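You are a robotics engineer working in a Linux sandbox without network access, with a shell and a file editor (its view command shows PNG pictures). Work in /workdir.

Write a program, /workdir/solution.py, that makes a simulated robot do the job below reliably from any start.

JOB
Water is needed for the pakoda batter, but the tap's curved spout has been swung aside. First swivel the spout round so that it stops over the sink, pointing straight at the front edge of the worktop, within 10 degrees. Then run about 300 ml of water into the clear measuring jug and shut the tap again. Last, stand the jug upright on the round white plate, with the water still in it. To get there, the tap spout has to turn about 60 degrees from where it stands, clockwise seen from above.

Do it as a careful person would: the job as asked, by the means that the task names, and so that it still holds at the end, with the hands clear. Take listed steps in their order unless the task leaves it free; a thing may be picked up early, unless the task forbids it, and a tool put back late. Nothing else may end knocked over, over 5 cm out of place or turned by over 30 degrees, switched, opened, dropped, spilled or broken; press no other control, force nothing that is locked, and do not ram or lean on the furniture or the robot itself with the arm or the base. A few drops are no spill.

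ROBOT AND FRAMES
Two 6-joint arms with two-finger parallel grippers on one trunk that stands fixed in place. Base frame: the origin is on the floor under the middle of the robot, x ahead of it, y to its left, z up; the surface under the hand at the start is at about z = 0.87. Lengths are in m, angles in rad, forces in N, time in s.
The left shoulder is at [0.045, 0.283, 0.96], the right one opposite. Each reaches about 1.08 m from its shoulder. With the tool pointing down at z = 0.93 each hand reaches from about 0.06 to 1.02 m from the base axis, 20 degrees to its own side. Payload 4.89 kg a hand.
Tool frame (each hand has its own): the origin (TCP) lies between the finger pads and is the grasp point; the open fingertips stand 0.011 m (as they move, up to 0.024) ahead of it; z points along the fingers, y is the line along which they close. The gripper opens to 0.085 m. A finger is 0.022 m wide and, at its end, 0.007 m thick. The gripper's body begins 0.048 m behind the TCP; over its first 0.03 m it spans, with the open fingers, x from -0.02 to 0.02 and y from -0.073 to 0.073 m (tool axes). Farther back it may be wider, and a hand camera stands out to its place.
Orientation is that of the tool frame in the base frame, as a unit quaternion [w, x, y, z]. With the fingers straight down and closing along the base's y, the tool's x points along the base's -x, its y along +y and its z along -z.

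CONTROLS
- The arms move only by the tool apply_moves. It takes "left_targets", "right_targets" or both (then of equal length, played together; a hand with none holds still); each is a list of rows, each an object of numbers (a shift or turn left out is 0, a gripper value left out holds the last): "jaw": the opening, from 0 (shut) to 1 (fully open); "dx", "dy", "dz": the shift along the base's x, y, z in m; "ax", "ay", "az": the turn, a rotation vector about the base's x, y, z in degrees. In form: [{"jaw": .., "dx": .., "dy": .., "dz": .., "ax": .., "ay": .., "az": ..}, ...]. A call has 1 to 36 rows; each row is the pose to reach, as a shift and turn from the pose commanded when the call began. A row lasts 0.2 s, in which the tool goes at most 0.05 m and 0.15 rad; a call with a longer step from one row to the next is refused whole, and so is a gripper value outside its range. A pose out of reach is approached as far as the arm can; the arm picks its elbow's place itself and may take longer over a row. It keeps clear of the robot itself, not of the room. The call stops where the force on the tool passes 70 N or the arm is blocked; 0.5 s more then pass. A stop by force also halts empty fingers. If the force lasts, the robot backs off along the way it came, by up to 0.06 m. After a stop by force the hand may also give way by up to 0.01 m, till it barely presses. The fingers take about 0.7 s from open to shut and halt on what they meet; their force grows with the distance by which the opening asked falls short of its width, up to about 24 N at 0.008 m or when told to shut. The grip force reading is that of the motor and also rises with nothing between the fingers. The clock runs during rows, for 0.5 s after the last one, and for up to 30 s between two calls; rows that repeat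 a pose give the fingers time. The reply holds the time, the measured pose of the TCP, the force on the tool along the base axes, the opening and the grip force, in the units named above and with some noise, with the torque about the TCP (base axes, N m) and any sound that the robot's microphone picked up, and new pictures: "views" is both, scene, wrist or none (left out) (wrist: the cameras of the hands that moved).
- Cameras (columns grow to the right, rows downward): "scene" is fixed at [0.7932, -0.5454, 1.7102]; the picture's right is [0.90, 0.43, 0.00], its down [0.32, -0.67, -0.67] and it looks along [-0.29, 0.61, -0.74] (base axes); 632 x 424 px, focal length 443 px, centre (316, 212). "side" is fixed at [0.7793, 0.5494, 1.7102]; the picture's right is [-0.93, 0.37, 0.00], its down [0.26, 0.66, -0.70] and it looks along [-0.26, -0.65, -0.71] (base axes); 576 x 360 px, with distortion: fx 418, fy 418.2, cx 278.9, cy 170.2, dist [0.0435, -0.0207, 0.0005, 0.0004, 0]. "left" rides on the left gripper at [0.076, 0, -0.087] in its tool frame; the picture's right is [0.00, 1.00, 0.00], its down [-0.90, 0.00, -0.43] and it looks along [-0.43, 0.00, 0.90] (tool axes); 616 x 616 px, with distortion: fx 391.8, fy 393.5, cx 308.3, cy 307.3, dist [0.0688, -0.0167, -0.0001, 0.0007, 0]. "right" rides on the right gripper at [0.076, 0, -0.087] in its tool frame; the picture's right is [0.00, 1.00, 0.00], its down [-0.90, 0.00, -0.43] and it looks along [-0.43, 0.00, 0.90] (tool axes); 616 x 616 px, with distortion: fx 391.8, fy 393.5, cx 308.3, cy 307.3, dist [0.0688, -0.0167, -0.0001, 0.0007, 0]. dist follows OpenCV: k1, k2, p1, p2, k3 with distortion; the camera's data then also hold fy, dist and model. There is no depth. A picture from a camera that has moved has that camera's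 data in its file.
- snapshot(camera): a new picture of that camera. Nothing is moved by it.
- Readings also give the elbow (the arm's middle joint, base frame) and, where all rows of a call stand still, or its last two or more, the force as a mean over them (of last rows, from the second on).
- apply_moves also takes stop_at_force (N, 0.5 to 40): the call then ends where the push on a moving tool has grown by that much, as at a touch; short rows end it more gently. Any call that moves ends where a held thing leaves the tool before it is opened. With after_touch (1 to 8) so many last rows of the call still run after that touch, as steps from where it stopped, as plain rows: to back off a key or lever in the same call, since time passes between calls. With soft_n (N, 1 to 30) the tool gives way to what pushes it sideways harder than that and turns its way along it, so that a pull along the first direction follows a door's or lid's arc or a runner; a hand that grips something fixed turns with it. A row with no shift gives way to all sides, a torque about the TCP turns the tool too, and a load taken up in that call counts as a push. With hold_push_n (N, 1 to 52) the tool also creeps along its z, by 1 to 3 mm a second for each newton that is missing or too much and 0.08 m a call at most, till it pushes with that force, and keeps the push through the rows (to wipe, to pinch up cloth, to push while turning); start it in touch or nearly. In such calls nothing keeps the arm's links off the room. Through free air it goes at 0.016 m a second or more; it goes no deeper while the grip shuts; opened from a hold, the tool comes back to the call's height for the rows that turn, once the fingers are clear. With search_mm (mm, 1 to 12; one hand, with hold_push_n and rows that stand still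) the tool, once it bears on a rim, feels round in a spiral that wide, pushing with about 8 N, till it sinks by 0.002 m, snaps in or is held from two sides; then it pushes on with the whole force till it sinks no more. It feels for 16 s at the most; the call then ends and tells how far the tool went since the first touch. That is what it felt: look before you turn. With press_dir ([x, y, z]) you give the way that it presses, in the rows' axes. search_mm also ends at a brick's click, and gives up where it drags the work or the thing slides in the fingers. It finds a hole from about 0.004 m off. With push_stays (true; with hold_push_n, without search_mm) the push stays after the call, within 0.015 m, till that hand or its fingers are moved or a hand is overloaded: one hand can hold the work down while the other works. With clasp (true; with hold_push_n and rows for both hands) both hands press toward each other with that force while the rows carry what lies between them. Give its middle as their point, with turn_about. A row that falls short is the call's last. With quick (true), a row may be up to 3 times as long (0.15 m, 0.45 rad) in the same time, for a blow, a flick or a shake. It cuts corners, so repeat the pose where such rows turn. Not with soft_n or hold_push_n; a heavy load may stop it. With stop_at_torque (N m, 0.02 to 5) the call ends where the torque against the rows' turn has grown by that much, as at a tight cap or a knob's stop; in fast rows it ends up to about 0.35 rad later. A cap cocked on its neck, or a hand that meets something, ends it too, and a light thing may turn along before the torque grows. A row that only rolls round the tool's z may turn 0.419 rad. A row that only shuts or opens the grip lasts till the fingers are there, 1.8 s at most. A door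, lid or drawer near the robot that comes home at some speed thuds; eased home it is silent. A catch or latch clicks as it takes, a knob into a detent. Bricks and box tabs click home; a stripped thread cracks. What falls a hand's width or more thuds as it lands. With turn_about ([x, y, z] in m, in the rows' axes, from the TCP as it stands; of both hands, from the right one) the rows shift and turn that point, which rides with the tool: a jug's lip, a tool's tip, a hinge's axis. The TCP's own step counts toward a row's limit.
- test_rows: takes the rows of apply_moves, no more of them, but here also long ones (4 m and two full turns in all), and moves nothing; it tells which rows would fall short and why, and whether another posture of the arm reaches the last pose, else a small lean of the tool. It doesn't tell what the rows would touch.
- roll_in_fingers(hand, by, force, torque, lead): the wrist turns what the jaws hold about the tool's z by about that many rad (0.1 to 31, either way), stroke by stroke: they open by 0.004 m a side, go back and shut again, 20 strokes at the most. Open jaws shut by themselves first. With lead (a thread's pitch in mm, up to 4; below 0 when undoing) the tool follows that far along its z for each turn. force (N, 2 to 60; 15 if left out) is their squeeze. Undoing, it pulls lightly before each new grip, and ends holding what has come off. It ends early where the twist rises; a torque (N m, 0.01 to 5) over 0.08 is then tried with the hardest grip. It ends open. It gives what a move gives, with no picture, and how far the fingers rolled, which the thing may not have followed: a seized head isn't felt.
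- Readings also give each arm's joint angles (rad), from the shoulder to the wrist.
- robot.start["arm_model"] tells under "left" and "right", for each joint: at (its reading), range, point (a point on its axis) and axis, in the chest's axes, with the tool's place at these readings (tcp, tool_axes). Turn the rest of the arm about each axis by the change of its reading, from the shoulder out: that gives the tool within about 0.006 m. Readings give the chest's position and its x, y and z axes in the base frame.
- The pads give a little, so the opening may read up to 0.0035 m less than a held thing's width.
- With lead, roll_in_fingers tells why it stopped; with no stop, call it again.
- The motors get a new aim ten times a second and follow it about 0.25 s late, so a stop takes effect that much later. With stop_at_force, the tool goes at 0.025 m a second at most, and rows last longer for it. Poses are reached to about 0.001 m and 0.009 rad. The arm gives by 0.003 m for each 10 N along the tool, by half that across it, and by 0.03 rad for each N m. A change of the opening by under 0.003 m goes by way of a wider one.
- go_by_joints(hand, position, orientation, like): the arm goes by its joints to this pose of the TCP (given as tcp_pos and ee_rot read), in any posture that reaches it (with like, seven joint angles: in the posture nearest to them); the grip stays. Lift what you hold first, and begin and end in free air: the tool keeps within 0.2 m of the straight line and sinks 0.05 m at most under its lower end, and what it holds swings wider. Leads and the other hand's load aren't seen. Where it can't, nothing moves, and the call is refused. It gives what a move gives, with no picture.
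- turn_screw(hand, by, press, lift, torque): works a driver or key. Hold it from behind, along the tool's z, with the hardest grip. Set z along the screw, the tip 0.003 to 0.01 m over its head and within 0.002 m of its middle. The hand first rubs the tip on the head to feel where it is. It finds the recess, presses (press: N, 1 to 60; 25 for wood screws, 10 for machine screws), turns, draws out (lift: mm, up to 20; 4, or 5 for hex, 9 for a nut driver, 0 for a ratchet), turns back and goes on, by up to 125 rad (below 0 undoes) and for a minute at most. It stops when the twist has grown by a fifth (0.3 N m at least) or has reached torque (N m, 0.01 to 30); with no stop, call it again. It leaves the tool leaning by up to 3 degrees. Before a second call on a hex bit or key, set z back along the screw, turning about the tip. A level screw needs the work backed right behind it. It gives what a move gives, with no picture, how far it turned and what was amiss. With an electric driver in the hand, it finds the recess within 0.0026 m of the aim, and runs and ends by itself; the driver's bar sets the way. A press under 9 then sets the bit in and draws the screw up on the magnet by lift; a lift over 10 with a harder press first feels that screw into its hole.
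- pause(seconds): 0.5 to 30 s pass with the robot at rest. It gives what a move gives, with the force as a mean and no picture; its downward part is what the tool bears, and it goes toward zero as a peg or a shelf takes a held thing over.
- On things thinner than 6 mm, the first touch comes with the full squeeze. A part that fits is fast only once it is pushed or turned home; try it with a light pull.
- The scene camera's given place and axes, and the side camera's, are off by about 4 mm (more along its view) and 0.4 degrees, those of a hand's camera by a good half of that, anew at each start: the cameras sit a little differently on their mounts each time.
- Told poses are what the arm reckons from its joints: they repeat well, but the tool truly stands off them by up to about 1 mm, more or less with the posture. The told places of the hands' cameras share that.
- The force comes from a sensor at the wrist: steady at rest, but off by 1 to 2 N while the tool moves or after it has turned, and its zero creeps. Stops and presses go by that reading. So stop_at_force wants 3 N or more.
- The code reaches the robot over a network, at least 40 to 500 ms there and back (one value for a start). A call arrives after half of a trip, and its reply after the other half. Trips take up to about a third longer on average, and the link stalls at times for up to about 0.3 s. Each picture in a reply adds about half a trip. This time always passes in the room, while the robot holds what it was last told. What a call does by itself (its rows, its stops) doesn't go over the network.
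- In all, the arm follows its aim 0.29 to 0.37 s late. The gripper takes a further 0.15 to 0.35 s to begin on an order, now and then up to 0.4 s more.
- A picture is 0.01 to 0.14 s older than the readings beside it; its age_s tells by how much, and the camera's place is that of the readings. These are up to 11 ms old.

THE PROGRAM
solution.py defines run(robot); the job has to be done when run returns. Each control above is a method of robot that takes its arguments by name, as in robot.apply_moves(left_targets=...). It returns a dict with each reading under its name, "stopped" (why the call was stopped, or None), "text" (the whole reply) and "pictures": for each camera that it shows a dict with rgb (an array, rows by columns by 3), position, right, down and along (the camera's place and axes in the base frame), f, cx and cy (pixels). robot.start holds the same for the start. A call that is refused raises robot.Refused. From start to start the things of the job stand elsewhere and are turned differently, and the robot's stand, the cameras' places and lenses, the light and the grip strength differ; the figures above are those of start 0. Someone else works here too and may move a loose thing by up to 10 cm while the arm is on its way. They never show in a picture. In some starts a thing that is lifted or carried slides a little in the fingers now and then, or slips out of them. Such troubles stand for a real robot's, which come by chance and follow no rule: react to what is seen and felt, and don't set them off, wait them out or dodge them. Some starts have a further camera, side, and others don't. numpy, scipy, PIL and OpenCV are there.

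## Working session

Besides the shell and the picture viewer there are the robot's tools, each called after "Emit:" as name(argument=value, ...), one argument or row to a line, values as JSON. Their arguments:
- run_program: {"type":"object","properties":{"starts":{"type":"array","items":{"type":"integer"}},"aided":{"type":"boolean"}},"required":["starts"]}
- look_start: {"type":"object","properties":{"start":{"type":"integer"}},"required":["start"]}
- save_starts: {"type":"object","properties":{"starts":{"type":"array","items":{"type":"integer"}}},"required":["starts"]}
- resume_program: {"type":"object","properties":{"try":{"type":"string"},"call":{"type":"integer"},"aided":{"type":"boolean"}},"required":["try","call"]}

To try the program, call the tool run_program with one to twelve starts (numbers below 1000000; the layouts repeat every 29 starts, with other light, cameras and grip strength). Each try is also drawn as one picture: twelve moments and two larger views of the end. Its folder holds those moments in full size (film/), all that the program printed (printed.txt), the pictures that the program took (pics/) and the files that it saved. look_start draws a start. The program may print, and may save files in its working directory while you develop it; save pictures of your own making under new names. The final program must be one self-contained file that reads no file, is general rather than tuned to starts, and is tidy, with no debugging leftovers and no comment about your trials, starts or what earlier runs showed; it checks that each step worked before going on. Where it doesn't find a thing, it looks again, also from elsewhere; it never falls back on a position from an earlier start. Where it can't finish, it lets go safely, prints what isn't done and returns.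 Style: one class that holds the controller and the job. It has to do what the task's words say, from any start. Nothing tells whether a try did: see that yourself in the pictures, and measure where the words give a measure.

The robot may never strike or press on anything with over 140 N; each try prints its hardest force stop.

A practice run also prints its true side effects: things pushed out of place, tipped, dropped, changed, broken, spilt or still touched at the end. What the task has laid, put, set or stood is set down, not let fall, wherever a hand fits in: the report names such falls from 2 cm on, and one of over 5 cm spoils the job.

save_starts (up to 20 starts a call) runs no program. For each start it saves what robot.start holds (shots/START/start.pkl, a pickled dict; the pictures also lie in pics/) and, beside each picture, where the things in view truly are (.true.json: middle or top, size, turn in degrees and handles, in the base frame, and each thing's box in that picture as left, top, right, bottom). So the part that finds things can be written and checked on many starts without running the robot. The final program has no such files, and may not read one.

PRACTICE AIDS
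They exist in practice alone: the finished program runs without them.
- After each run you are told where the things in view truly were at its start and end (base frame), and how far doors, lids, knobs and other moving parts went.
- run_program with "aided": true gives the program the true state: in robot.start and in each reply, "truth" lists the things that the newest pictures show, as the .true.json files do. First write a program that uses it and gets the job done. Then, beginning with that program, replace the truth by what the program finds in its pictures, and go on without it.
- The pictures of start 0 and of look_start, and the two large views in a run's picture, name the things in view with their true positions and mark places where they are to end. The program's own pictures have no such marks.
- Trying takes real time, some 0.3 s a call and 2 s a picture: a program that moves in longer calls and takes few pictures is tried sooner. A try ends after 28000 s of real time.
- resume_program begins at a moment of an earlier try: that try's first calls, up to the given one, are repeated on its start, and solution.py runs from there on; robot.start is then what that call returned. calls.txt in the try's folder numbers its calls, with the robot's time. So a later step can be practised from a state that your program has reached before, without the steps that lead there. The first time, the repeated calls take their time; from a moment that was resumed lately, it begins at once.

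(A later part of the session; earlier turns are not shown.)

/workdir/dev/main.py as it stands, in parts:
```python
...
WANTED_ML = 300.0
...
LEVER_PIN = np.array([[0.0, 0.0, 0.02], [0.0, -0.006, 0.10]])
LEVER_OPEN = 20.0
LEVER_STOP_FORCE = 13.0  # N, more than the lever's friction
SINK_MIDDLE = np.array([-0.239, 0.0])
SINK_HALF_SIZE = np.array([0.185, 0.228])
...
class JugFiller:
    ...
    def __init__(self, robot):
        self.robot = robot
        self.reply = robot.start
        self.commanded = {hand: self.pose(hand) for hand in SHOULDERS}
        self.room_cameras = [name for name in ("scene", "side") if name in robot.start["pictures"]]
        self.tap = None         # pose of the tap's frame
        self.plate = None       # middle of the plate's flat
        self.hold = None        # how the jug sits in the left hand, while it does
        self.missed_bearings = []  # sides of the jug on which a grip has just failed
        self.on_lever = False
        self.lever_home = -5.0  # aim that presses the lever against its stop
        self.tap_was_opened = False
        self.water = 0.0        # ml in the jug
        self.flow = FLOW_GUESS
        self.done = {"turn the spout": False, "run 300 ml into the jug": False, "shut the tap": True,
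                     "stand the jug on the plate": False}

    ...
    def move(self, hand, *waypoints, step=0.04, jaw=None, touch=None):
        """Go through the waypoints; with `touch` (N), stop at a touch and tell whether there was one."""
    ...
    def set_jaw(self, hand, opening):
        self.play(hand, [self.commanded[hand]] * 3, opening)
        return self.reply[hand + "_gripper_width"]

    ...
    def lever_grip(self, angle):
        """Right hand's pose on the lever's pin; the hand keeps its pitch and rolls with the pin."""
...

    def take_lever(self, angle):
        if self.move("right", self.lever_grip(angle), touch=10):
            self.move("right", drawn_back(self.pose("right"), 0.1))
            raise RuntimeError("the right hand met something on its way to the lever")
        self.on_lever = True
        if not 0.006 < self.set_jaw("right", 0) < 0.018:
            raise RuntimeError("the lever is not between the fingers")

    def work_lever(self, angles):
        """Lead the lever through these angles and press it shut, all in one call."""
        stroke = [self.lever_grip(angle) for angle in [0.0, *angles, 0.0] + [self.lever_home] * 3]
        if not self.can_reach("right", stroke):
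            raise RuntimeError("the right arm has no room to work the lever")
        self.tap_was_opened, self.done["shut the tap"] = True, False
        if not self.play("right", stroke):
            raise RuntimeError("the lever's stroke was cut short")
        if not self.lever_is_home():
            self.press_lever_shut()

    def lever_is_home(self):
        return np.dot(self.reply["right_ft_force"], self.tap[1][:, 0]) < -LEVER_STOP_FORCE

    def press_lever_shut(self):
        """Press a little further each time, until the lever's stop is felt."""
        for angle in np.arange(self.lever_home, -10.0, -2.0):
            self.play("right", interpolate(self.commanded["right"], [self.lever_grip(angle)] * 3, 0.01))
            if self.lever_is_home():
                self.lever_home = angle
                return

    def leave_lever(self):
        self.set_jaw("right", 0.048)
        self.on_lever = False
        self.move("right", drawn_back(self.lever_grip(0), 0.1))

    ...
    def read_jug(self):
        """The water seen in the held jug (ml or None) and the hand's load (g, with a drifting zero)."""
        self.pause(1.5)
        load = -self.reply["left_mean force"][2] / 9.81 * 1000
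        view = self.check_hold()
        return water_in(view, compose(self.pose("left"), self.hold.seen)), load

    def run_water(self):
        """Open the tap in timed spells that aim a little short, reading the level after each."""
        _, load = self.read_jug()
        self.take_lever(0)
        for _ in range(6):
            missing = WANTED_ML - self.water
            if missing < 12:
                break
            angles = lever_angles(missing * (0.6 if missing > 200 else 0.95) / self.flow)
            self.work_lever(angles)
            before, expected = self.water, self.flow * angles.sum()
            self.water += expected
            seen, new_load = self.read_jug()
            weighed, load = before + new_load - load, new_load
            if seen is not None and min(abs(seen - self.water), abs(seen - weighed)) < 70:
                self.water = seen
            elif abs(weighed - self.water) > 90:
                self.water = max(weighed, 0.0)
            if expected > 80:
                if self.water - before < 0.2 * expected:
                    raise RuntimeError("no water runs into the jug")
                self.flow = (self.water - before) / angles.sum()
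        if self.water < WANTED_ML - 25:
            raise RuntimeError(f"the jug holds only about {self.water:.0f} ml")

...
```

```bash
cd /workdir/dev; cp main.py main_v8.py; python3 - <<'EOF'
s = open('main.py').read()
def rep(a, b):
    global s
    assert s.count(a) == 1, (s.count(a), a)
    s = s.replace(a, b)
rep("LEVER_OPEN = 20.0\n", "LEVER_OPEN = 20.0\nLEVER_PRESSED = -5.0\n")
rep("        self.lever_home = -5.0  # aim that presses the lever against its stop\n",
    "        self.lever_home = LEVER_PRESSED  # aim that presses the lever against its stop\n")
rep('''    def take_lever(self, angle):
        if self.move("right", self.lever_grip(angle), touch=10):
''', '''    def take_lever(self, angle):
        """Grip the lever's pin, or grip it anew if it is held already."""
        if self.on_lever:
            self.let_go_of_lever()
        if self.move("right", self.lever_grip(angle), touch=10):
''')
rep('''        self.on_lever = True
        if not 0.006''', '''        self.on_lever, self.lever_home = True, LEVER_PRESSED
        if not 0.006''')
rep('''        if not self.lever_is_home():
            self.press_lever_shut()

    def lever_is_home(self):
        return np.dot(self.reply["right_ft_force"], self.tap[1][:, 0]) < -LEVER_STOP_FORCE
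''', '''        if not self.lever_is_home():
            self.press_lever_shut()
        if not self.lever_is_home():
            self.take_lever(0)
            self.press_lever_shut()

    def lever_is_home(self):
        """Whether the hand feels the lever's stop, which also shows that the pin has kept its place in the fingers."""
        return self.on_lever and np.dot(self.reply["right_ft_force"], self.tap[1][:, 0]) < -LEVER_STOP_FORCE
''')
rep('''    def leave_lever(self):
        self.set_jaw("right", 0.048)
        self.on_lever = False
        self.move''', '''    def let_go_of_lever(self):
        self.set_jaw("right", 0.048)
        self.on_lever = False

    def leave_lever(self):
        self.let_go_of_lever()
        self.move''')
rep('''        _, load = self.read_jug()
        self.take_lever(0)
        for _ in range(6):
            missing = WANTED_ML - self.water
            if missing < 12:
                break
''', '''        _, load = self.read_jug()
        for _ in range(6):
            missing = WANTED_ML - self.water
            if missing < 12:
                break
            if not self.lever_is_home():
                self.take_lever(0)
''')
open('main.py','w').write(s)
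EOF
diff main_v8.py main.py; python3 -m pyflakes main.py 2>&1 | head; awk 'length>120' main.py; cat mkf.py; grep -n "slide_fill" -A25 faults.py | head -80
```

```text
33a34
> LEVER_PRESSED = -5.0
415c416
<         self.lever_home = -5.0  # aim that presses the lever against its stop
---
>         self.lever_home = LEVER_PRESSED  # aim that presses the lever against its stop
844a846,848
>         """Grip the lever's pin, or grip it anew if it is held already."""
>         if self.on_lever:
>             self.let_go_of_lever()
848c852
<         self.on_lever = True
---
>         self.on_lever, self.lever_home = True, LEVER_PRESSED
861a866,868
>         if not self.lever_is_home():
>             self.take_lever(0)
>             self.press_lever_shut()
864c871,872
<         return np.dot(self.reply["right_ft_force"], self.tap[1][:, 0]) < -LEVER_STOP_FORCE
---
>         """Whether the hand feels the lever's stop, which also shows that the pin has kept its place in the fingers."""
>         return self.on_lever and np.dot(self.reply["right_ft_force"], self.tap[1][:, 0]) < -LEVER_STOP_FORCE
874c882
<     def leave_lever(self):
---
>     def let_go_of_lever(self):
876a885,887
> 
>     def leave_lever(self):
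>         self.let_go_of_lever()
895d905
<         self.take_lever(0)
899a910,911
>             if not self.lever_is_home():
>                 self.take_lever(0)
python3.13: No module named pyflakes
import sys; from truth import start
plan=[(list(start(int(a.split('=')[0]))['left_tcp_pos'])+list(start(int(a.split('=')[0]))['right_tcp_pos']),a.split('=')[1]) for a in sys.argv[1:]]
open('/workdir/solution.py','w').write(''.join(open('/workdir/dev/'+f).read() for f in ('main.py','hook.py','faults.py'))+'_PLAN=%r\n'%plan)
76:    if name=='slide_fill': _once('work_lever',lambda s,n,a:True,_slide(0.025))
77-    if name=='slide_low': _once('lower_into_sink',lambda s,n,a:True,_slide(0.022))
78-    if name=='slide_lift': _once('carry',lambda s,n,a:s.water>200 and a[-1][2]>WORKTOP_Z,_slide(0.036),after=False)
79-    if name=='weak':
80-        _once('take_lever',lambda s,n,a:True,lambda s:setattr(s,'lever_home',-1.0))
81-    if name=='drip':
82-        def act(s):
83-            s.play('right',[s.lever_grip(a) for a in (2,5,5)]); _log('DRIP')
84-        _once('leave_lever',lambda s,n,a:True,act,after=False)
85-_run=run
86-def run(robot):
87-    for key,name in _PLAN:
88-        if np.allclose(key,robot.start['left_tcp_pos']+robot.start['right_tcp_pos'],atol=6e-4): print('scenario',name); _scenario(name,robot)
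89-    _run(robot)
```

```bash
cd /workdir; ls; ls tries 2>/dev/null | tail -20; cat dev/lev.py
```

```text
dev
m0.png
m1.png
m2.png
pics
runs
shots
solution.py
start0
tab.py
v.png
v2.png
import sys,glob,os,re,json; sys.path.insert(0,'/workdir/dev')
from gauge import *
from PIL import Image
ims=[];L=[]
for d in sorted(sum([glob.glob('/workdir/runs/%s*'%a) for a in sys.argv[1:]],[])):
    f=sorted(glob.glob(d+'/pics/*_right.png'))[-1]; pic=json.load(open(f[:-3]+'json')); pic['rgb']=np.array(Image.open(f).convert('RGB')); v=make_view(pic)
    pl,_=locate([v],plate_outline,0.87,grid(np.arange(0.3,0.8,0.012),np.arange(-0.45,0.05,0.012)))
    ml,J,h,sc=gauge(v,np.array([*pl,0.876]))
    ring=lambda e:[curve(round_points(np.arange(0,360,20.),jug_radius(h)-0.0017,h))]
    im=draw(v,[(ring,J,np.eye(3))],2)
    u=(project(v,J+[0,0,0.06])*2).astype(int); im=np.pad(im,((130,130),(130,130),(0,0)))[u[1]:u[1]+260,u[0]:u[0]+260][::-1,::-1].copy()
    n=os.path.basename(d); ims.append(im); L.append('%s %.0f'%(n[4:],ml[2]))
    print(n,'gauge %.0f ml (%.0f/%.0f)'%(ml[2],ml[0],ml[1]),'fit %.2f'%sc,'off centre %.0f mm'%(1000*np.linalg.norm(J[:2]-pl)),'| program:',re.findall(r'holds about (\d+)',open(d+'/printed.txt').read()))
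mont(ims,'/workdir/v.png',6,1,L)
```

```bash
cd /workdir/dev; python3 mkf.py 3=slide_fill 5=weak; python3 -c "import ast;ast.parse(open('/workdir/solution.py').read())"
```

```text
(no output)
```

Emit:
run_program(
  starts=[3,5],
  aided=true,
)

```text
start 3: the program ran to its end; ended at 217 s after 140 calls; force stops 0; side effects: none; picture: runs/023_start3/film.png
truly, at the start (base frame, m): tap spout middle [0.821, 0.138, 1.142], turned to 60.0 degrees (shut 0.0, open 60.0); measuring jug middle [0.691, -0.183, 0.942], turned 153.0 degrees; side plate top [0.423, -0.151, 0.876], turned 87.0 degrees; side plate middle [0.423, -0.151, 0.88], turned 87.0 degrees; lid middle [0.84, -0.15, 1.109], turned -90.0 degrees; bottle of washing-up liquid middle [0.84, -0.15, 0.994], turned -90.0 degrees
truly, at the end (base frame, m): tap spout middle [0.782, 0.205, 1.142], turned to 0.2 degrees (shut 0.0, open 60.0); measuring jug middle [0.413, -0.167, 0.949], turned -118.0 degrees; side plate middle [0.423, -0.151, 0.88], turned 87.0 degrees; used bowl middle [0.51, 0.68, 0.904], turned -90.0 degrees
truly, parts that move: tap spout turns from 0 (shut) to 60 (open) degrees: 60 at the start, 0.2 to 60 on the way, 0.2 at the end; tap lever turns from 0 (shut) to 40 (open) degrees: 0 at the start, 0 to 0.4 on the way, 0 at the end; kitchen scale tare button slides from 0 (shut) to 2 (open) mm: -0 at the start, -0 to -0 on the way, -0 at the end
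scenario slide_fill
The spout stands 0.0 degrees from straight.
The jug holds about 304 ml and the tap is shut.
The jug has slid 25 mm in the fingers and is gripped anew.
The jug stands on the plate.
The spout stands 0.0 degrees from straight.
The job is done.

start 5: the program ran to its end; ended at 229 s after 124 calls; force stops 0; side effects: none; picture: runs/023_start5/film.png
truly, at the start (base frame, m): tap spout middle [0.921, 0.088, 1.142], turned to 60.0 degrees (shut 0.0, open 60.0); measuring jug middle [0.785, -0.185, 0.942], turned -147.0 degrees; side plate top [0.503, -0.211, 0.876], turned 16.0 degrees; side plate middle [0.503, -0.211, 0.88], turned 16.0 degrees
truly, at the end (base frame, m): tap spout middle [0.882, 0.155, 1.142], turned to -0.2 degrees (shut 0.0, open 60.0); measuring jug middle [0.506, -0.225, 0.949], turned -69.0 degrees; side plate top [0.503, -0.211, 0.876], turned 16.0 degrees; side plate middle [0.503, -0.211, 0.88], turned 16.0 degrees; used bowl middle [0.61, 0.63, 0.904], turned -90.0 degrees
truly, parts that move: tap spout turns from 0 (shut) to 60 (open) degrees: 60 at the start, -0.2 to 60 on the way, -0.2 at the end; tap lever turns from 0 (shut) to 40 (open) degrees: 0 at the start, 0 to 1.7 on the way, 0 at the end; kitchen scale tare button slides from 0 (shut) to 2 (open) mm: -0 at the start, -0 to -0 on the way, -0 at the end
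scenario weak
The spout stands 0.0 degrees from straight.
The jug holds about 292 ml and the tap is shut.
The jug stands on the plate.
The spout stands 0.0 degrees from straight.
The job is done.
```

```bash
cd /workdir/dev; cp main.py ../solution.py; timeout 300 python3 lev.py 023_; grep -n -i "lever\|right_ft" ../runs/023_start3/log.txt | head -30
```

```text
023_start3 gauge 300 ml (306/294) fit 0.64 off centre 6 mm | program: ['304']
023_start5 gauge 303 ml (310/296) fit 0.65 off centre 4 mm | program: ['292']
36:[ 91.5] best_turn lever_outline 0.0 0.96
42:[ 93.8] lever_is_home False [-0.1, -0.6, -0.3] -5.0
43:[101.6] take_lever [-0.71, 1.83, 0.04] 0.0122
44:[101.6] lever_angles 514 28
45:[109.1] lever_is_home True [-20.9, 0.2, 1.0] -5.0
46:[109.1] lever_is_home True [-20.9, 0.2, 1.0] -5.0
47:[109.1] work_lever [-19.62, 0.43, 1.04] 0.011
55:[120.6] lever_is_home False [-2.9, -0.7, 3.0] -5.0
56:[127.1] take_lever [0.84, -3.62, 0.22] 0.0122
57:[127.1] lever_angles 394 22
58:[133.3] lever_is_home True [-27.3, -5.2, 0.0] -5.0
59:[133.3] lever_is_home True [-27.3, -5.2, 0.0] -5.0
60:[133.3] work_lever [-27.18, -6.18, 0.66] 0.011
66:[135.4] lever_is_home True [-27.3, -5.3, 0.6] -5.0
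67:[135.4] lever_angles 117 8
68:[139.7] lever_is_home True [-19.5, 0.3, 2.9] -5.0
69:[139.7] lever_is_home True [-19.5, 0.3, 2.9] -5.0
70:[139.7] work_lever [-18.04, 0.16, 2.99] 0.011
81:[149.2] best_turn lever_outline 0.0 0.99
```

View /workdir/v.png

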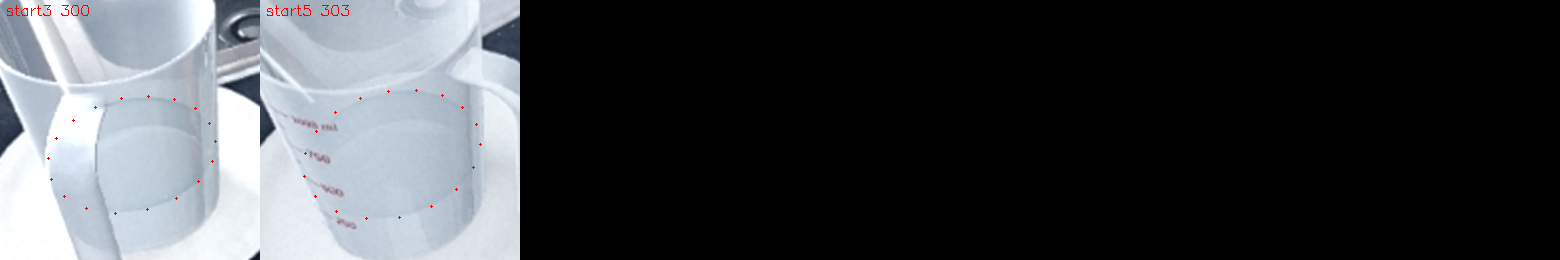

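```bash
cd /workdir; cp dev/main.py dev/main_v9.py; cmp dev/main.py solution.py && echo same; grep -n -i "truth\|open(\|pickle\|_log\|hook" solution.py; python3 - <<'EOF'
used=set(list(range(0,12))+[18,24,27,29,31,32]+list(range(40,61))+list(range(62,69))+[87,100,103,105,109,111,114,115,116,118,121,122,126,204,205,206,208,210,212,214,217,220,223,226,228])
for lay in (2,5,10,11,24,25,13,15,16,19,21,28):
    n=290+lay
    print(n,n%29,n in used,end=' | ')
EOF
```

```text
same
292 2 False | 295 5 False | 300 10 False | 301 11 False | 314 24 False | 315 25 False | 303 13 False | 305 15 False | 306 16 False | 309 19 False | 311 21 False | 318 28 False | 
```

Emit:
run_program(
  starts=[292,295,300,301,303,305,306,309,311,314,315,318],
  aided=false,
)

```text
start 292: the program ran to its end; ended at 200 s after 113 calls; force stops 0; side effects: none; picture: runs/024_start292/film.png
truly, at the start (base frame, m): tap spout middle [0.921, 0.088, 1.142], turned to 60.0 degrees (shut 0.0, open 60.0); measuring jug middle [0.793, -0.197, 0.942], turned -102.0 degrees; side plate top [0.55, -0.21, 0.876], turned -90.0 degrees; side plate middle [0.55, -0.21, 0.88], turned -90.0 degrees; lid middle [0.94, -0.2, 1.109], turned -90.0 degrees
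truly, at the end (base frame, m): tap spout middle [0.882, 0.154, 1.142], turned to 1.1 degrees (shut 0.0, open 60.0); measuring jug middle [0.552, -0.227, 0.949], turned -67.0 degrees; side plate top [0.55, -0.21, 0.876], turned -90.0 degrees; side plate middle [0.55, -0.21, 0.88], turned -90.0 degrees; used bowl middle [0.61, 0.63, 0.904], turned -90.0 degrees
truly, parts that move: tap spout turns from 0 (shut) to 60 (open) degrees: 60 at the start, 1.1 to 60 on the way, 1.1 at the end; tap lever turns from 0 (shut) to 40 (open) degrees: 0 at the start, 0 to 0 on the way, 0 at the end; kitchen scale tare button slides from 0 (shut) to 2 (open) mm: -0 at the start, -0 to -0 on the way, -0 at the end
The spout stands 1.5 degrees from straight.
The jug holds about 292 ml and the tap is shut.
The jug stands on the plate.
The spout stands 1.5 degrees from straight.
The job is done.

start 295: the program ran to its end; ended at 181 s after 111 calls; force stops 0; side effects: none; picture: runs/024_start295/film.png
truly, at the start (base frame, m): tap spout middle [0.921, 0.088, 1.142], turned to 60.0 degrees (shut 0.0, open 60.0); measuring jug middle [0.785, -0.185, 0.942], turned -147.0 degrees; side plate top [0.503, -0.211, 0.876], turned 16.0 degrees; side plate middle [0.503, -0.211, 0.88], turned 16.0 degrees
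truly, at the end (base frame, m): tap spout middle [0.882, 0.155, 1.142], turned to 0.4 degrees (shut 0.0, open 60.0); measuring jug middle [0.508, -0.227, 0.949], turned -66.0 degrees; side plate top [0.503, -0.211, 0.876], turned 16.0 degrees; side plate middle [0.503, -0.211, 0.88], turned 16.0 degrees; used bowl middle [0.61, 0.63, 0.904], turned -90.0 degrees
truly, parts that move: tap spout turns from 0 (shut) to 60 (open) degrees: 60 at the start, 0.4 to 60 on the way, 0.4 at the end; tap lever turns from 0 (shut) to 40 (open) degrees: 0 at the start, 0 to 0.1 on the way, -0 at the end; kitchen scale tare button slides from 0 (shut) to 2 (open) mm: -0 at the start, -0 to -0 on the way, -0 at the end
The spout stands 0.0 degrees from straight.
The jug holds about 288 ml and the tap is shut.
The jug stands on the plate.
The spout stands 1.5 degrees from straight.
The job is done.

start 300: the program ran to its end; ended at 233 s after 143 calls; force stops 0; side effects: none; picture: runs/024_start300/film.png
truly, at the start (base frame, m): tap spout middle [0.871, 0.088, 1.142], turned to 60.0 degrees (shut 0.0, open 60.0); measuring jug middle [0.729, -0.222, 0.942], turned 91.0 degrees; side plate top [0.478, -0.219, 0.876], turned 8.0 degrees; side plate middle [0.478, -0.219, 0.88], turned 8.0 degrees
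truly, at the end (base frame, m): tap spout middle [0.832, 0.159, 1.142], turned to -2.4 degrees (shut 0.0, open 60.0); measuring jug middle [0.467, -0.206, 0.949], turned 123.0 degrees; side plate middle [0.478, -0.219, 0.88], turned 8.0 degrees; used bowl middle [0.56, 0.63, 0.904], turned -90.0 degrees
truly, parts that move: tap spout turns from 0 (shut) to 60 (open) degrees: 60 at the start, -2.4 to 60 on the way, -2.4 at the end; tap lever turns from 0 (shut) to 40 (open) degrees: 0 at the start, 0 to 1.3 on the way, 0 at the end; kitchen scale tare button slides from 0 (shut) to 2 (open) mm: -0 at the start, -0 to -0 on the way, -0 at the end
The spout stands -3.0 degrees from straight.
The jug holds about 313 ml and the tap is shut.
The jug has slid 15 mm in the fingers and is gripped anew.
The jug stands on the plate.
The spout stands -4.5 degrees from straight.
The job is done.

start 301: the program ran to its end; ended at 196 s after 133 calls; force stops 1, the hardest at 70 N; side effects: none; picture: runs/024_start301/film.png
truly, at the start (base frame, m): tap spout middle [0.871, 0.138, 1.142], turned to 60.0 degrees (shut 0.0, open 60.0); measuring jug middle [0.743, -0.154, 0.942], turned -75.0 degrees; side plate top [0.529, -0.16, 0.876], turned -5.0 degrees; side plate middle [0.529, -0.16, 0.88], turned -5.0 degrees
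truly, at the end (base frame, m): tap spout middle [0.832, 0.207, 1.142], turned to -1.1 degrees (shut 0.0, open 60.0); measuring jug middle [0.528, -0.174, 0.949], turned -85.0 degrees; side plate top [0.529, -0.16, 0.876], turned -5.0 degrees; used bowl middle [0.56, 0.68, 0.904], turned -90.0 degrees
truly, parts that move: tap spout turns from 0 (shut) to 60 (open) degrees: 60 at the start, -1.1 to 60 on the way, -1.1 at the end; tap lever turns from 0 (shut) to 40 (open) degrees: 0 at the start, 0 to 0.9 on the way, 0 at the end; kitchen scale tare button slides from 0 (shut) to 2 (open) mm: -0 at the start, -0 to -0 on the way, -0 at the end
The spout stands -1.5 degrees from straight.
Trouble: the lever's stroke was cut short.
The spout stands -1.5 degrees from straight.
The jug stands on the plate.
The spout stands -1.5 degrees from straight.
The job is done.

start 303: the program ran to its end; ended at 144 s after 97 calls; force stops 0; side effects: none; picture: runs/024_start303/film.png
truly, at the start (base frame, m): tap spout middle [0.821, 0.088, 1.142], turned to 60.0 degrees (shut 0.0, open 60.0); measuring jug middle [0.684, -0.182, 0.942], turned -25.0 degrees; side plate top [0.427, -0.201, 0.876], turned -76.0 degrees; side plate middle [0.427, -0.201, 0.88], turned -76.0 degrees
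truly, at the end (base frame, m): tap spout middle [0.782, 0.154, 1.142], turned to 0.6 degrees (shut 0.0, open 60.0); measuring jug middle [0.439, -0.198, 0.949], turned 15.0 degrees; side plate top [0.427, -0.201, 0.876], turned -76.0 degrees; side plate middle [0.427, -0.201, 0.88], turned -76.0 degrees; used bowl middle [0.51, 0.63, 0.904], turned -90.0 degrees
truly, parts that move: tap spout turns from 0 (shut) to 60 (open) degrees: 60 at the start, 0.6 to 60 on the way, 0.6 at the end; tap lever turns from 0 (shut) to 40 (open) degrees: 0 at the start, 0 to 0.1 on the way, -0 at the end; kitchen scale tare button slides from 0 (shut) to 2 (open) mm: -0 at the start, -0 to -0 on the way, -0 at the end
The spout stands 1.5 degrees from straight.
The jug holds about 288 ml and the tap is shut.
The jug stands on the plate.
The spout stands 1.5 degrees from straight.
The job is done.

start 305: the program ran to its end; ended at 202 s after 97 calls; force stops 0; side effects: none; picture: runs/024_start305/film.png
truly, at the start (base frame, m): tap spout middle [0.821, 0.088, 1.142], turned to 60.0 degrees (shut 0.0, open 60.0); measuring jug middle [0.686, -0.206, 0.942], turned -57.0 degrees; side plate top [0.454, -0.196, 0.876], turned -95.0 degrees; side plate middle [0.454, -0.196, 0.88], turned -95.0 degrees
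truly, at the end (base frame, m): tap spout middle [0.782, 0.154, 1.142], turned to 0.7 degrees (shut 0.0, open 60.0); measuring jug middle [0.463, -0.209, 0.949], turned -46.0 degrees; side plate top [0.454, -0.196, 0.876], turned -95.0 degrees; side plate middle [0.454, -0.196, 0.88], turned -95.0 degrees; used bowl middle [0.51, 0.63, 0.904], turned -90.0 degrees
truly, parts that move: tap spout turns from 0 (shut) to 60 (open) degrees: 60 at the start, 0.7 to 60 on the way, 0.7 at the end; tap lever turns from 0 (shut) to 40 (open) degrees: 0 at the start, 0 to 0.1 on the way, -0 at the end; kitchen scale tare button slides from 0 (shut) to 2 (open) mm: -0 at the start, -0 to -0 on the way, -0 at the end
The spout stands 0.0 degrees from straight.
The jug holds about 292 ml and the tap is shut.
The jug stands on the plate.
The spout stands 1.5 degrees from straight.
The job is done.

start 306: the program ran to its end; ended at 182 s after 111 calls; force stops 0; side effects: none; picture: runs/024_start306/film.png
truly, at the start (base frame, m): tap spout middle [0.871, 0.088, 1.142], turned to 60.0 degrees (shut 0.0, open 60.0); measuring jug middle [0.74, -0.213, 0.942], turned -144.0 degrees; side plate top [0.466, -0.205, 0.876], turned -11.0 degrees; side plate middle [0.466, -0.205, 0.88], turned -11.0 degrees
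truly, at the end (base frame, m): tap spout middle [0.832, 0.155, 1.142], turned to 0.3 degrees (shut 0.0, open 60.0); measuring jug middle [0.469, -0.221, 0.949], turned -68.0 degrees; side plate middle [0.466, -0.205, 0.88], turned -11.0 degrees; used bowl middle [0.56, 0.63, 0.904], turned -90.0 degrees
truly, parts that move: tap spout turns from 0 (shut) to 60 (open) degrees: 60 at the start, 0.3 to 60 on the way, 0.3 at the end; tap lever turns from 0 (shut) to 40 (open) degrees: 0 at the start, 0 to 0.1 on the way, 0 at the end; kitchen scale tare button slides from 0 (shut) to 2 (open) mm: -0 at the start, -0 to -0 on the way, -0 at the end
The spout stands 0.0 degrees from straight.
The jug holds about 304 ml and the tap is shut.
The jug stands on the plate.
The spout stands 0.0 degrees from straight.
The job is done.

start 309: the program ran to its end; ended at 153 s after 97 calls; force stops 0; side effects: none; picture: runs/024_start309/film.png
truly, at the start (base frame, m): tap spout middle [0.821, 0.138, 1.142], turned to 60.0 degrees (shut 0.0, open 60.0); measuring jug middle [0.66, -0.173, 0.942], turned -15.0 degrees; side plate top [0.403, -0.143, 0.876], turned -180.0 degrees; side plate middle [0.403, -0.143, 0.88], turned -180.0 degrees
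truly, at the end (base frame, m): tap spout middle [0.782, 0.206, 1.142], turned to -0.5 degrees (shut 0.0, open 60.0); measuring jug middle [0.409, -0.131, 0.949], turned 57.0 degrees; used bowl middle [0.51, 0.68, 0.904], turned -90.0 degrees; side plate middle [0.403, -0.143, 0.88], turned -180.0 degrees
truly, parts that move: tap spout turns from 0 (shut) to 60 (open) degrees: 60 at the start, -0.5 to 60 on the way, -0.5 at the end; tap lever turns from 0 (shut) to 40 (open) degrees: 0 at the start, 0 to 0.2 on the way, 0 at the end; kitchen scale tare button slides from 0 (shut) to 2 (open) mm: -0 at the start, -0 to -0 on the way, -0 at the end
The spout stands 0.0 degrees from straight.
The jug holds about 304 ml and the tap is shut.
The jug stands on the plate.
The spout stands 0.0 degrees from straight.
The job is done.

start 311: the program ran to its end; ended at 167 s after 101 calls; force stops 0; side effects: none; picture: runs/024_start311/film.png
truly, at the start (base frame, m): tap spout middle [0.821, 0.188, 1.142], turned to 60.0 degrees (shut 0.0, open 60.0); measuring jug middle [0.692, -0.091, 0.942], turned 146.0 degrees; side plate top [0.45, -0.11, 0.876], turned -90.0 degrees; side plate middle [0.45, -0.11, 0.88], turned -90.0 degrees
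truly, at the end (base frame, m): tap spout middle [0.782, 0.258, 1.142], turned to -1.6 degrees (shut 0.0, open 60.0); measuring jug middle [0.439, -0.112, 0.949], turned -154.0 degrees; side plate top [0.45, -0.11, 0.876], turned -90.0 degrees; used bowl middle [0.51, 0.73, 0.904], turned -90.0 degrees
truly, parts that move: tap spout turns from 0 (shut) to 60 (open) degrees: 60 at the start, -1.6 to 60 on the way, -1.6 at the end; tap lever turns from 0 (shut) to 40 (open) degrees: 0 at the start, 0 to 0.3 on the way, 0 at the end; kitchen scale tare button slides from 0 (shut) to 2 (open) mm: -0 at the start, -0 to -0 on the way, -0 at the end
The spout stands -1.5 degrees from straight.
The jug holds about 302 ml and the tap is shut.
The jug stands on the plate.
The spout stands -1.5 degrees from straight.
The job is done.

start 314: the program ran to its end; ended at 174 s after 121 calls; force stops 0; side effects: none; picture: runs/024_start314/film.png
truly, at the start (base frame, m): tap spout middle [0.921, 0.088, 1.142], turned to 60.0 degrees (shut 0.0, open 60.0); measuring jug middle [0.777, -0.172, 0.942], turned -16.0 degrees; side plate top [0.55, -0.21, 0.876], turned -90.0 degrees
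truly, at the end (base frame, m): tap spout middle [0.882, 0.157, 1.142], turned to -0.8 degrees (shut 0.0, open 60.0); measuring jug middle [0.561, -0.199, 0.949], turned 38.0 degrees; side plate middle [0.55, -0.21, 0.88], turned -90.0 degrees; used bowl middle [0.61, 0.63, 0.904], turned -90.0 degrees
truly, parts that move: tap spout turns from 0 (shut) to 60 (open) degrees: 60 at the start, -0.8 to 60 on the way, -0.8 at the end; tap lever turns from 0 (shut) to 40 (open) degrees: 0 at the start, 0 to 0.3 on the way, 0 at the end; kitchen scale tare button slides from 0 (shut) to 2 (open) mm: -0 at the start, -0 to -0 on the way, -0 at the end
The spout stands -1.5 degrees from straight.
The jug holds about 302 ml and the tap is shut.
The jug stands on the plate.
The spout stands -1.5 degrees from straight.
The job is done.

start 315: the program ran to its end; ended at 159 s after 99 calls; force stops 0; side effects: none; picture: runs/024_start315/film.png
truly, at the start (base frame, m): tap spout middle [0.821, 0.188, 1.142], turned to 60.0 degrees (shut 0.0, open 60.0); measuring jug middle [0.672, -0.149, 0.942], turned 174.0 degrees; side plate top [0.45, -0.11, 0.876], turned -90.0 degrees; side plate middle [0.45, -0.11, 0.88], turned -90.0 degrees; lid middle [0.84, -0.1, 1.109], turned -90.0 degrees
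truly, at the end (base frame, m): tap spout middle [0.782, 0.256, 1.142], turned to -0.8 degrees (shut 0.0, open 60.0); measuring jug middle [0.437, -0.119, 0.949], turned -140.0 degrees; side plate top [0.45, -0.11, 0.876], turned -90.0 degrees; used bowl middle [0.51, 0.73, 0.904], turned -90.0 degrees
truly, parts that move: tap spout turns from 0 (shut) to 60 (open) degrees: 60 at the start, -0.8 to 60 on the way, -0.8 at the end; tap lever turns from 0 (shut) to 40 (open) degrees: 0 at the start, 0 to 0.3 on the way, -0 at the end; kitchen scale tare button slides from 0 (shut) to 2 (open) mm: -0 at the start, -0 to -0 on the way, -0 at the end
The spout stands -1.5 degrees from straight.
The jug holds about 300 ml and the tap is shut.
The jug stands on the plate.
The spout stands -1.5 degrees from straight.
The job is done.

start 318: the program ran to its end; ended at 187 s after 109 calls; force stops 0; side effects: none; picture: runs/024_start318/film.png
truly, at the start (base frame, m): tap spout middle [0.871, 0.138, 1.142], turned to 60.0 degrees (shut 0.0, open 60.0); measuring jug middle [0.727, -0.136, 0.942], turned 105.0 degrees; side plate top [0.5, -0.16, 0.876], turned -90.0 degrees; side plate middle [0.5, -0.16, 0.88], turned -90.0 degrees
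truly, at the end (base frame, m): tap spout middle [0.832, 0.205, 1.142], turned to -0.1 degrees (shut 0.0, open 60.0); measuring jug middle [0.487, -0.152, 0.949], turned 136.0 degrees; used bowl middle [0.56, 0.68, 0.904], turned -90.0 degrees; side plate middle [0.5, -0.16, 0.88], turned -90.0 degrees
truly, parts that move: tap spout turns from 0 (shut) to 60 (open) degrees: 60 at the start, -0.1 to 60 on the way, -0.1 at the end; tap lever turns from 0 (shut) to 40 (open) degrees: 0 at the start, 0 to 0.1 on the way, 0 at the end; kitchen scale tare button slides from 0 (shut) to 2 (open) mm: -0 at the start, -0 to -0 on the way, -0 at the end
The spout stands 0.0 degrees from straight.
The jug holds about 296 ml and the tap is shut.
The jug stands on the plate.
The spout stands 0.0 degrees from straight.
The job is done.
```

```bash
cd /workdir/dev; timeout 500 python3 lev.py 024_; ls ../runs/024_start301 ../runs/024_start301/pics | head -120
```

```text
024_start292 gauge 304 ml (308/300) fit 0.62 off centre 8 mm | program: ['292']
024_start295 gauge 281 ml (282/280) fit 0.72 off centre 1 mm | program: ['288']
024_start300 gauge 339 ml (343/335) fit 0.69 off centre 3 mm | program: ['313']
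024_start301 gauge 304 ml (306/302) fit 0.58 off centre 3 mm | program: []
024_start303 gauge 283 ml (284/282) fit 0.64 off centre 2 mm | program: ['288']
024_start305 gauge 294 ml (292/296) fit 0.64 off centre 1 mm | program: ['292']
024_start306 gauge 296 ml (298/294) fit 0.67 off centre 1 mm | program: ['304']
024_start309 gauge 299 ml (304/294) fit 0.70 off centre 1 mm | program: ['304']
024_start311 gauge 300 ml (294/306) fit 0.68 off centre 7 mm | program: ['302']
024_start314 gauge 300 ml (302/298) fit 0.56 off centre 2 mm | program: ['302']
024_start315 gauge 284 ml (280/288) fit 0.57 off centre 5 mm | program: ['300']
024_start318 gauge 299 ml (302/296) fit 0.66 off centre 2 mm | program: ['296']
../runs/024_start301:
calls.txt
film
film.png
pics
printed.txt
solution.py

../runs/024_start301/pics:
000_left.json
000_left.png
000_right.json
000_right.png
000_scene.json
000_scene.png
000_side.json
000_side.png
003_left.json
003_left.png
006_left.json
006_left.png
007_right.json
007_right.png
008_scene.json
008_scene.png
009_side.json
009_side.png
018_left.json
018_left.png
019_right.json
019_right.png
020_scene.json
020_scene.png
021_side.json
021_side.png
025_right.json
025_right.png
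026_left.json
026_left.png
027_scene.json
027_scene.png
028_side.json
028_side.png
030_left.json
030_left.png
031_right.json
031_right.png
032_scene.json
032_scene.png
034_left.json
034_left.png
040_left.json
040_left.png
042_left.json
042_left.png
044_left.json
044_left.png
047_left.json
047_left.png
049_left.json
049_left.png
052_left.json
052_left.png
055_right.json
055_right.png
057_left.json
057_left.png
067_left.json
067_left.png
083_right.json
083_right.png
091_right.json
091_right.png
096_left.json
096_left.png
097_right.json
097_right.png
098_scene.json
098_scene.png
099_side.json
099_side.png
102_right.json
102_right.png
103_left.json
103_left.png
104_scene.json
104_scene.png
105_side.json
105_side.png
107_left.json
107_left.png
108_right.json
108_right.png
109_scene.json
109_scene.png
111_left.json
111_left.png
116_left.json
116_left.png
118_left.json
118_left.png
120_left.json
120_left.png
124_left.json
124_left.png
125_right.json
125_right.png
126_scene.json
126_scene.png
127_side.json
127_side.png
129_left.json
129_left.png
130_right.json
130_right.png
131_left.json
131_left.png
132_scene.json
132_scene.png
133_side.json
```

```bash
cd /workdir/runs/024_start301; cut -c1-260 calls.txt | sed -n 45,100p
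```

```text
45 72.0 s apply_moves
46 72.1 s snapshot
47 74.3 s pause
48 74.4 s snapshot
49 80.2 s apply_moves
50 82.0 s apply_moves
51 82.2 s test_rows
52 89.5 s apply_moves
53 90.8 s apply_moves
54 92.0 s apply_moves
55 94.1 s pause
56 94.2 s snapshot
57 95.2 s test_rows
58 100.1 s apply_moves
59 101.4 s apply_moves
60 103.9 s apply_moves
61 105.4 s apply_moves
62 107.2 s apply_moves
63 110.3 s apply_moves
64 112.4 s apply_moves
65 114.3 s apply_moves
66 116.8 s apply_moves
67 118.8 s apply_moves
68 118.9 s snapshot
69 123.8 s apply_moves
70 125.9 s apply_moves
71 127.4 s apply_moves
72 130.1 s apply_moves
73 131.6 s apply_moves
74 131.7 s snapshot
75 133.7 s apply_moves
76 136.4 s apply_moves
77 140.1 s apply_moves
78 140.2 s snapshot
79 140.3 s snapshot
80 140.5 s snapshot
81 140.6 s snapshot
82 142.2 s apply_moves
83 143.3 s apply_moves
84 143.4 s snapshot
85 143.6 s snapshot
86 143.8 s snapshot
87 143.9 s snapshot
88 147.2 s apply_moves
89 147.3 s snapshot
90 147.4 s snapshot
91 147.7 s snapshot
92 150.9 s apply_moves
93 151.0 s snapshot
94 152.4 s apply_moves
95 155.5 s apply_moves
96 157.5 s apply_moves
97 157.6 s snapshot
98 159.5 s apply_moves
99 159.6 s snapshot
100 162.6 s pause
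```

View /workdir/v.png

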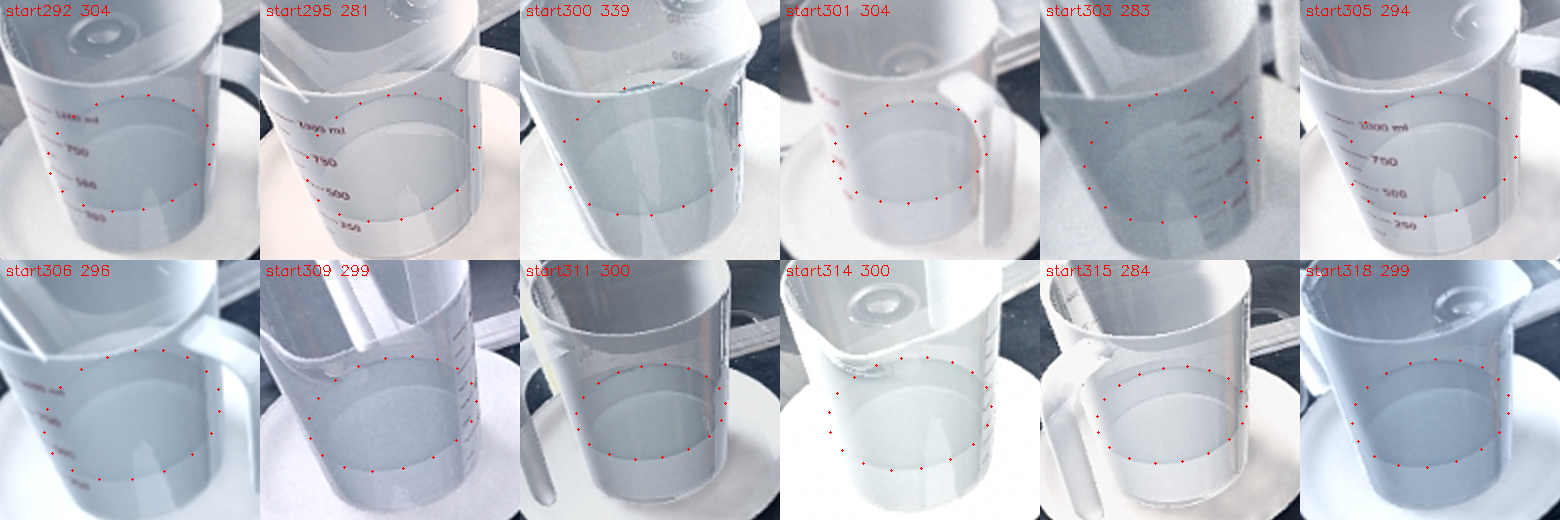

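```bash
cd /workdir/dev; cat hook.py; cat main.py hook.py > ../solution.py; cut -c1-100 ../runs/024_start300/calls.txt | sed -n 60,110p | tr '\n' ';'
```

```text
# ======== dev hook ========
import pickle as _pk, time as _t, functools as _ft
np.set_printoptions(precision=4,suppress=True,linewidth=200)
_REC=[]; _S={}
def _log(*a):
    with open('log.txt','a') as f: print('[%5.1f]'%_S['j'].reply.get('time_s',-1),*a,file=f)
def _wrapf(name,fmt):
    f=globals()[name]
    def g(*a,**k):
        r=f(*a,**k); _log(name,*fmt(a,r)); return r
    globals()[name]=g
_wrapf('locate',lambda a,r:(a[1].__name__,round(a[2],3),r[0],r[1].round(2)))
_wrapf('best_turn',lambda a,r:(a[1].__name__,r[0],round(r[1],2)))
_wrapf('water_in',lambda a,r:(r and round(r),))
_wrapf('lever_angles',lambda a,r:(round(a[0]),len(r)))
def _wrapm(name,fmt):
    f=getattr(JugFiller,name)
    def g(s,*a,**k):
        r=f(s,*a,**k); o=fmt(s,a,r)
        if o is not None: _log(name,*o)
        return r
    setattr(JugFiller,name,g)
def _ih(s,a,r):
    d=compose(r[0],inverse(a[1])); return (d[0]*1000).round(0),Rotation.from_matrix(d[1]).as_rotvec(degrees=True).round(0),round(r[1],2),'w',s.reply['left_gripper_width']
_wrapm('fit_in_hand',_ih)
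_wrapm('read_jug',lambda s,a,r:('weight',round(r[1])))
_wrapm('play',lambda s,a,r:None if r else (a[0],s.reply['stopped'] and s.reply['stopped'][:110],s.reply[a[0]+'_ft_force'],[l for l in s.reply['text'].split('\n') if 'reach' in l]))
_wrapm('work_lever',lambda s,a,r:(s.reply.get('right_mean force'),s.reply['right_gripper_width']))
_wrapm('lever_is_home',lambda s,a,r:(r,s.reply['right_ft_force'],s.lever_home))
_wrapm('take_lever',lambda s,a,r:(s.reply.get('right_mean force'),s.reply['right_gripper_width']))
_wrapm('plan_pinch',lambda s,a,r:('bearing %.0f pitch %.0f heading %.0f'%(bearing_of(a[0][1]@r[0])%360,np.degrees(np.arcsin(-r[1][2,2])),bearing_of(a[0][1]@r[1]@[1,0,0]*-1)),))
_wrapm('set_jug_down',lambda s,a,r:(a[0],r[0]))
def _look(s,*cams):
    out=[]
    for c in cams:
        r=s.robot.snapshot(camera=c); out.append(make_view(r['pictures'][c]))
        import inspect; st=[f.function for f in inspect.stack()[1:4]]
        _REC.append(dict(tag=st[0],stack=st,cam=c,pic=r['pictures'][c],last={k:v for k,v in s.reply.items() if k not in('pictures','truth')},hold=s.hold and dict(seen=s.hold.seen,first=s.hold.first_seen,planned=s.hold.planned)))
    return out
JugFiller.look=_look
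def run(robot):
    j=_S['j']=JugFiller(robot)
    try:
        j.run()
    finally:
        _log('cpu',_t.process_time(),'pictures',len(_REC)); _pk.dump(_REC,open('rec.pkl','wb'))
60 101.7 s snapshot;61 104.1 s pause;62 104.5 s snapshot;63 110.4 s apply_moves;64 112.5 s apply_moves;65 112.8 s test_rows;66 120.2 s apply_moves;67 121.7 s apply_moves;68 123.2 s apply_moves;69 125.4 s pause;70 125.6 s snapshot;71 126.8 s test_rows;72 132.2 s apply_moves;73 133.6 s apply_moves;74 135.9 s pause;75 136.1 s snapshot;76 139.4 s apply_moves;77 141.0 s apply_moves;78 143.3 s pause;79 143.5 s snapshot;80 144.8 s snapshot;81 147.7 s pause;82 149.9 s pause;83 150.1 s snapshot;84 153.1 s apply_moves;85 156.7 s apply_moves;86 159.0 s apply_moves;87 159.2 s snapshot;88 161.6 s apply_moves;89 162.9 s apply_moves;90 164.8 s apply_moves;91 166.8 s apply_moves;92 169.1 s apply_moves;93 169.3 s snapshot;94 171.1 s apply_moves;95 172.4 s apply_moves;96 172.7 s snapshot;97 173.1 s snapshot;98 173.4 s snapshot;99 173.8 s snapshot;100 178.5 s apply_moves;101 178.8 s snapshot;102 179.1 s snapshot;103 179.5 s snapshot;104 184.2 s apply_moves;105 184.4 s snapshot;106 185.0 s snapshot;107 186.6 s apply_moves;108 189.9 s apply_moves;109 191.9 s apply_moves;110 192.2 s snapshot;
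```

Emit:
run_program(
  starts=[301,300],
  aided=true,
)

```text
start 301: the program ran to its end; ended at 151 s after 101 calls; force stops 0; side effects: none; picture: runs/025_start301/film.png
truly, at the start (base frame, m): tap spout middle [0.871, 0.138, 1.142], turned to 60.0 degrees (shut 0.0, open 60.0); measuring jug middle [0.743, -0.154, 0.942], turned -75.0 degrees; side plate top [0.529, -0.16, 0.876], turned -5.0 degrees; side plate middle [0.529, -0.16, 0.88], turned -5.0 degrees
truly, at the end (base frame, m): tap spout middle [0.832, 0.206, 1.142], turned to -0.7 degrees (shut 0.0, open 60.0); measuring jug middle [0.536, -0.172, 0.949], turned -46.0 degrees; side plate top [0.529, -0.16, 0.876], turned -5.0 degrees; used bowl middle [0.56, 0.68, 0.904], turned -90.0 degrees
truly, parts that move: tap spout turns from 0 (shut) to 60 (open) degrees: 60 at the start, -0.7 to 60 on the way, -0.7 at the end; tap lever turns from 0 (shut) to 40 (open) degrees: 0 at the start, 0 to 0.4 on the way, -0 at the end; kitchen scale tare button slides from 0 (shut) to 2 (open) mm: -0 at the start, -0 to -0 on the way, -0 at the end
The spout stands -1.5 degrees from straight.
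The jug holds about 315 ml and the tap is shut.
The jug stands on the plate.
The spout stands 0.0 degrees from straight.
The job is done.

start 300: the program ran to its end; ended at 190 s after 114 calls; force stops 0; side effects: none; picture: runs/025_start300/film.png
truly, at the start (base frame, m): tap spout middle [0.871, 0.088, 1.142], turned to 60.0 degrees (shut 0.0, open 60.0); measuring jug middle [0.729, -0.222, 0.942], turned 91.0 degrees; side plate top [0.478, -0.219, 0.876], turned 8.0 degrees; side plate middle [0.478, -0.219, 0.88], turned 8.0 degrees
truly, at the end (base frame, m): tap spout middle [0.832, 0.158, 1.142], turned to -2.3 degrees (shut 0.0, open 60.0); measuring jug middle [0.477, -0.202, 0.949], turned 80.0 degrees; side plate middle [0.478, -0.219, 0.88], turned 8.0 degrees; used bowl middle [0.56, 0.63, 0.904], turned -90.0 degrees
truly, parts that move: tap spout turns from 0 (shut) to 60 (open) degrees: 60 at the start, -2.3 to 60 on the way, -2.3 at the end; tap lever turns from 0 (shut) to 40 (open) degrees: 0 at the start, 0 to 1.4 on the way, 0 at the end; kitchen scale tare button slides from 0 (shut) to 2 (open) mm: -0 at the start, -0 to -0 on the way, -0 at the end
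The spout stands -3.0 degrees from straight.
The jug holds about 310 ml and the tap is shut.
The jug stands on the plate.
The spout stands -3.0 degrees from straight.
The job is done.
```

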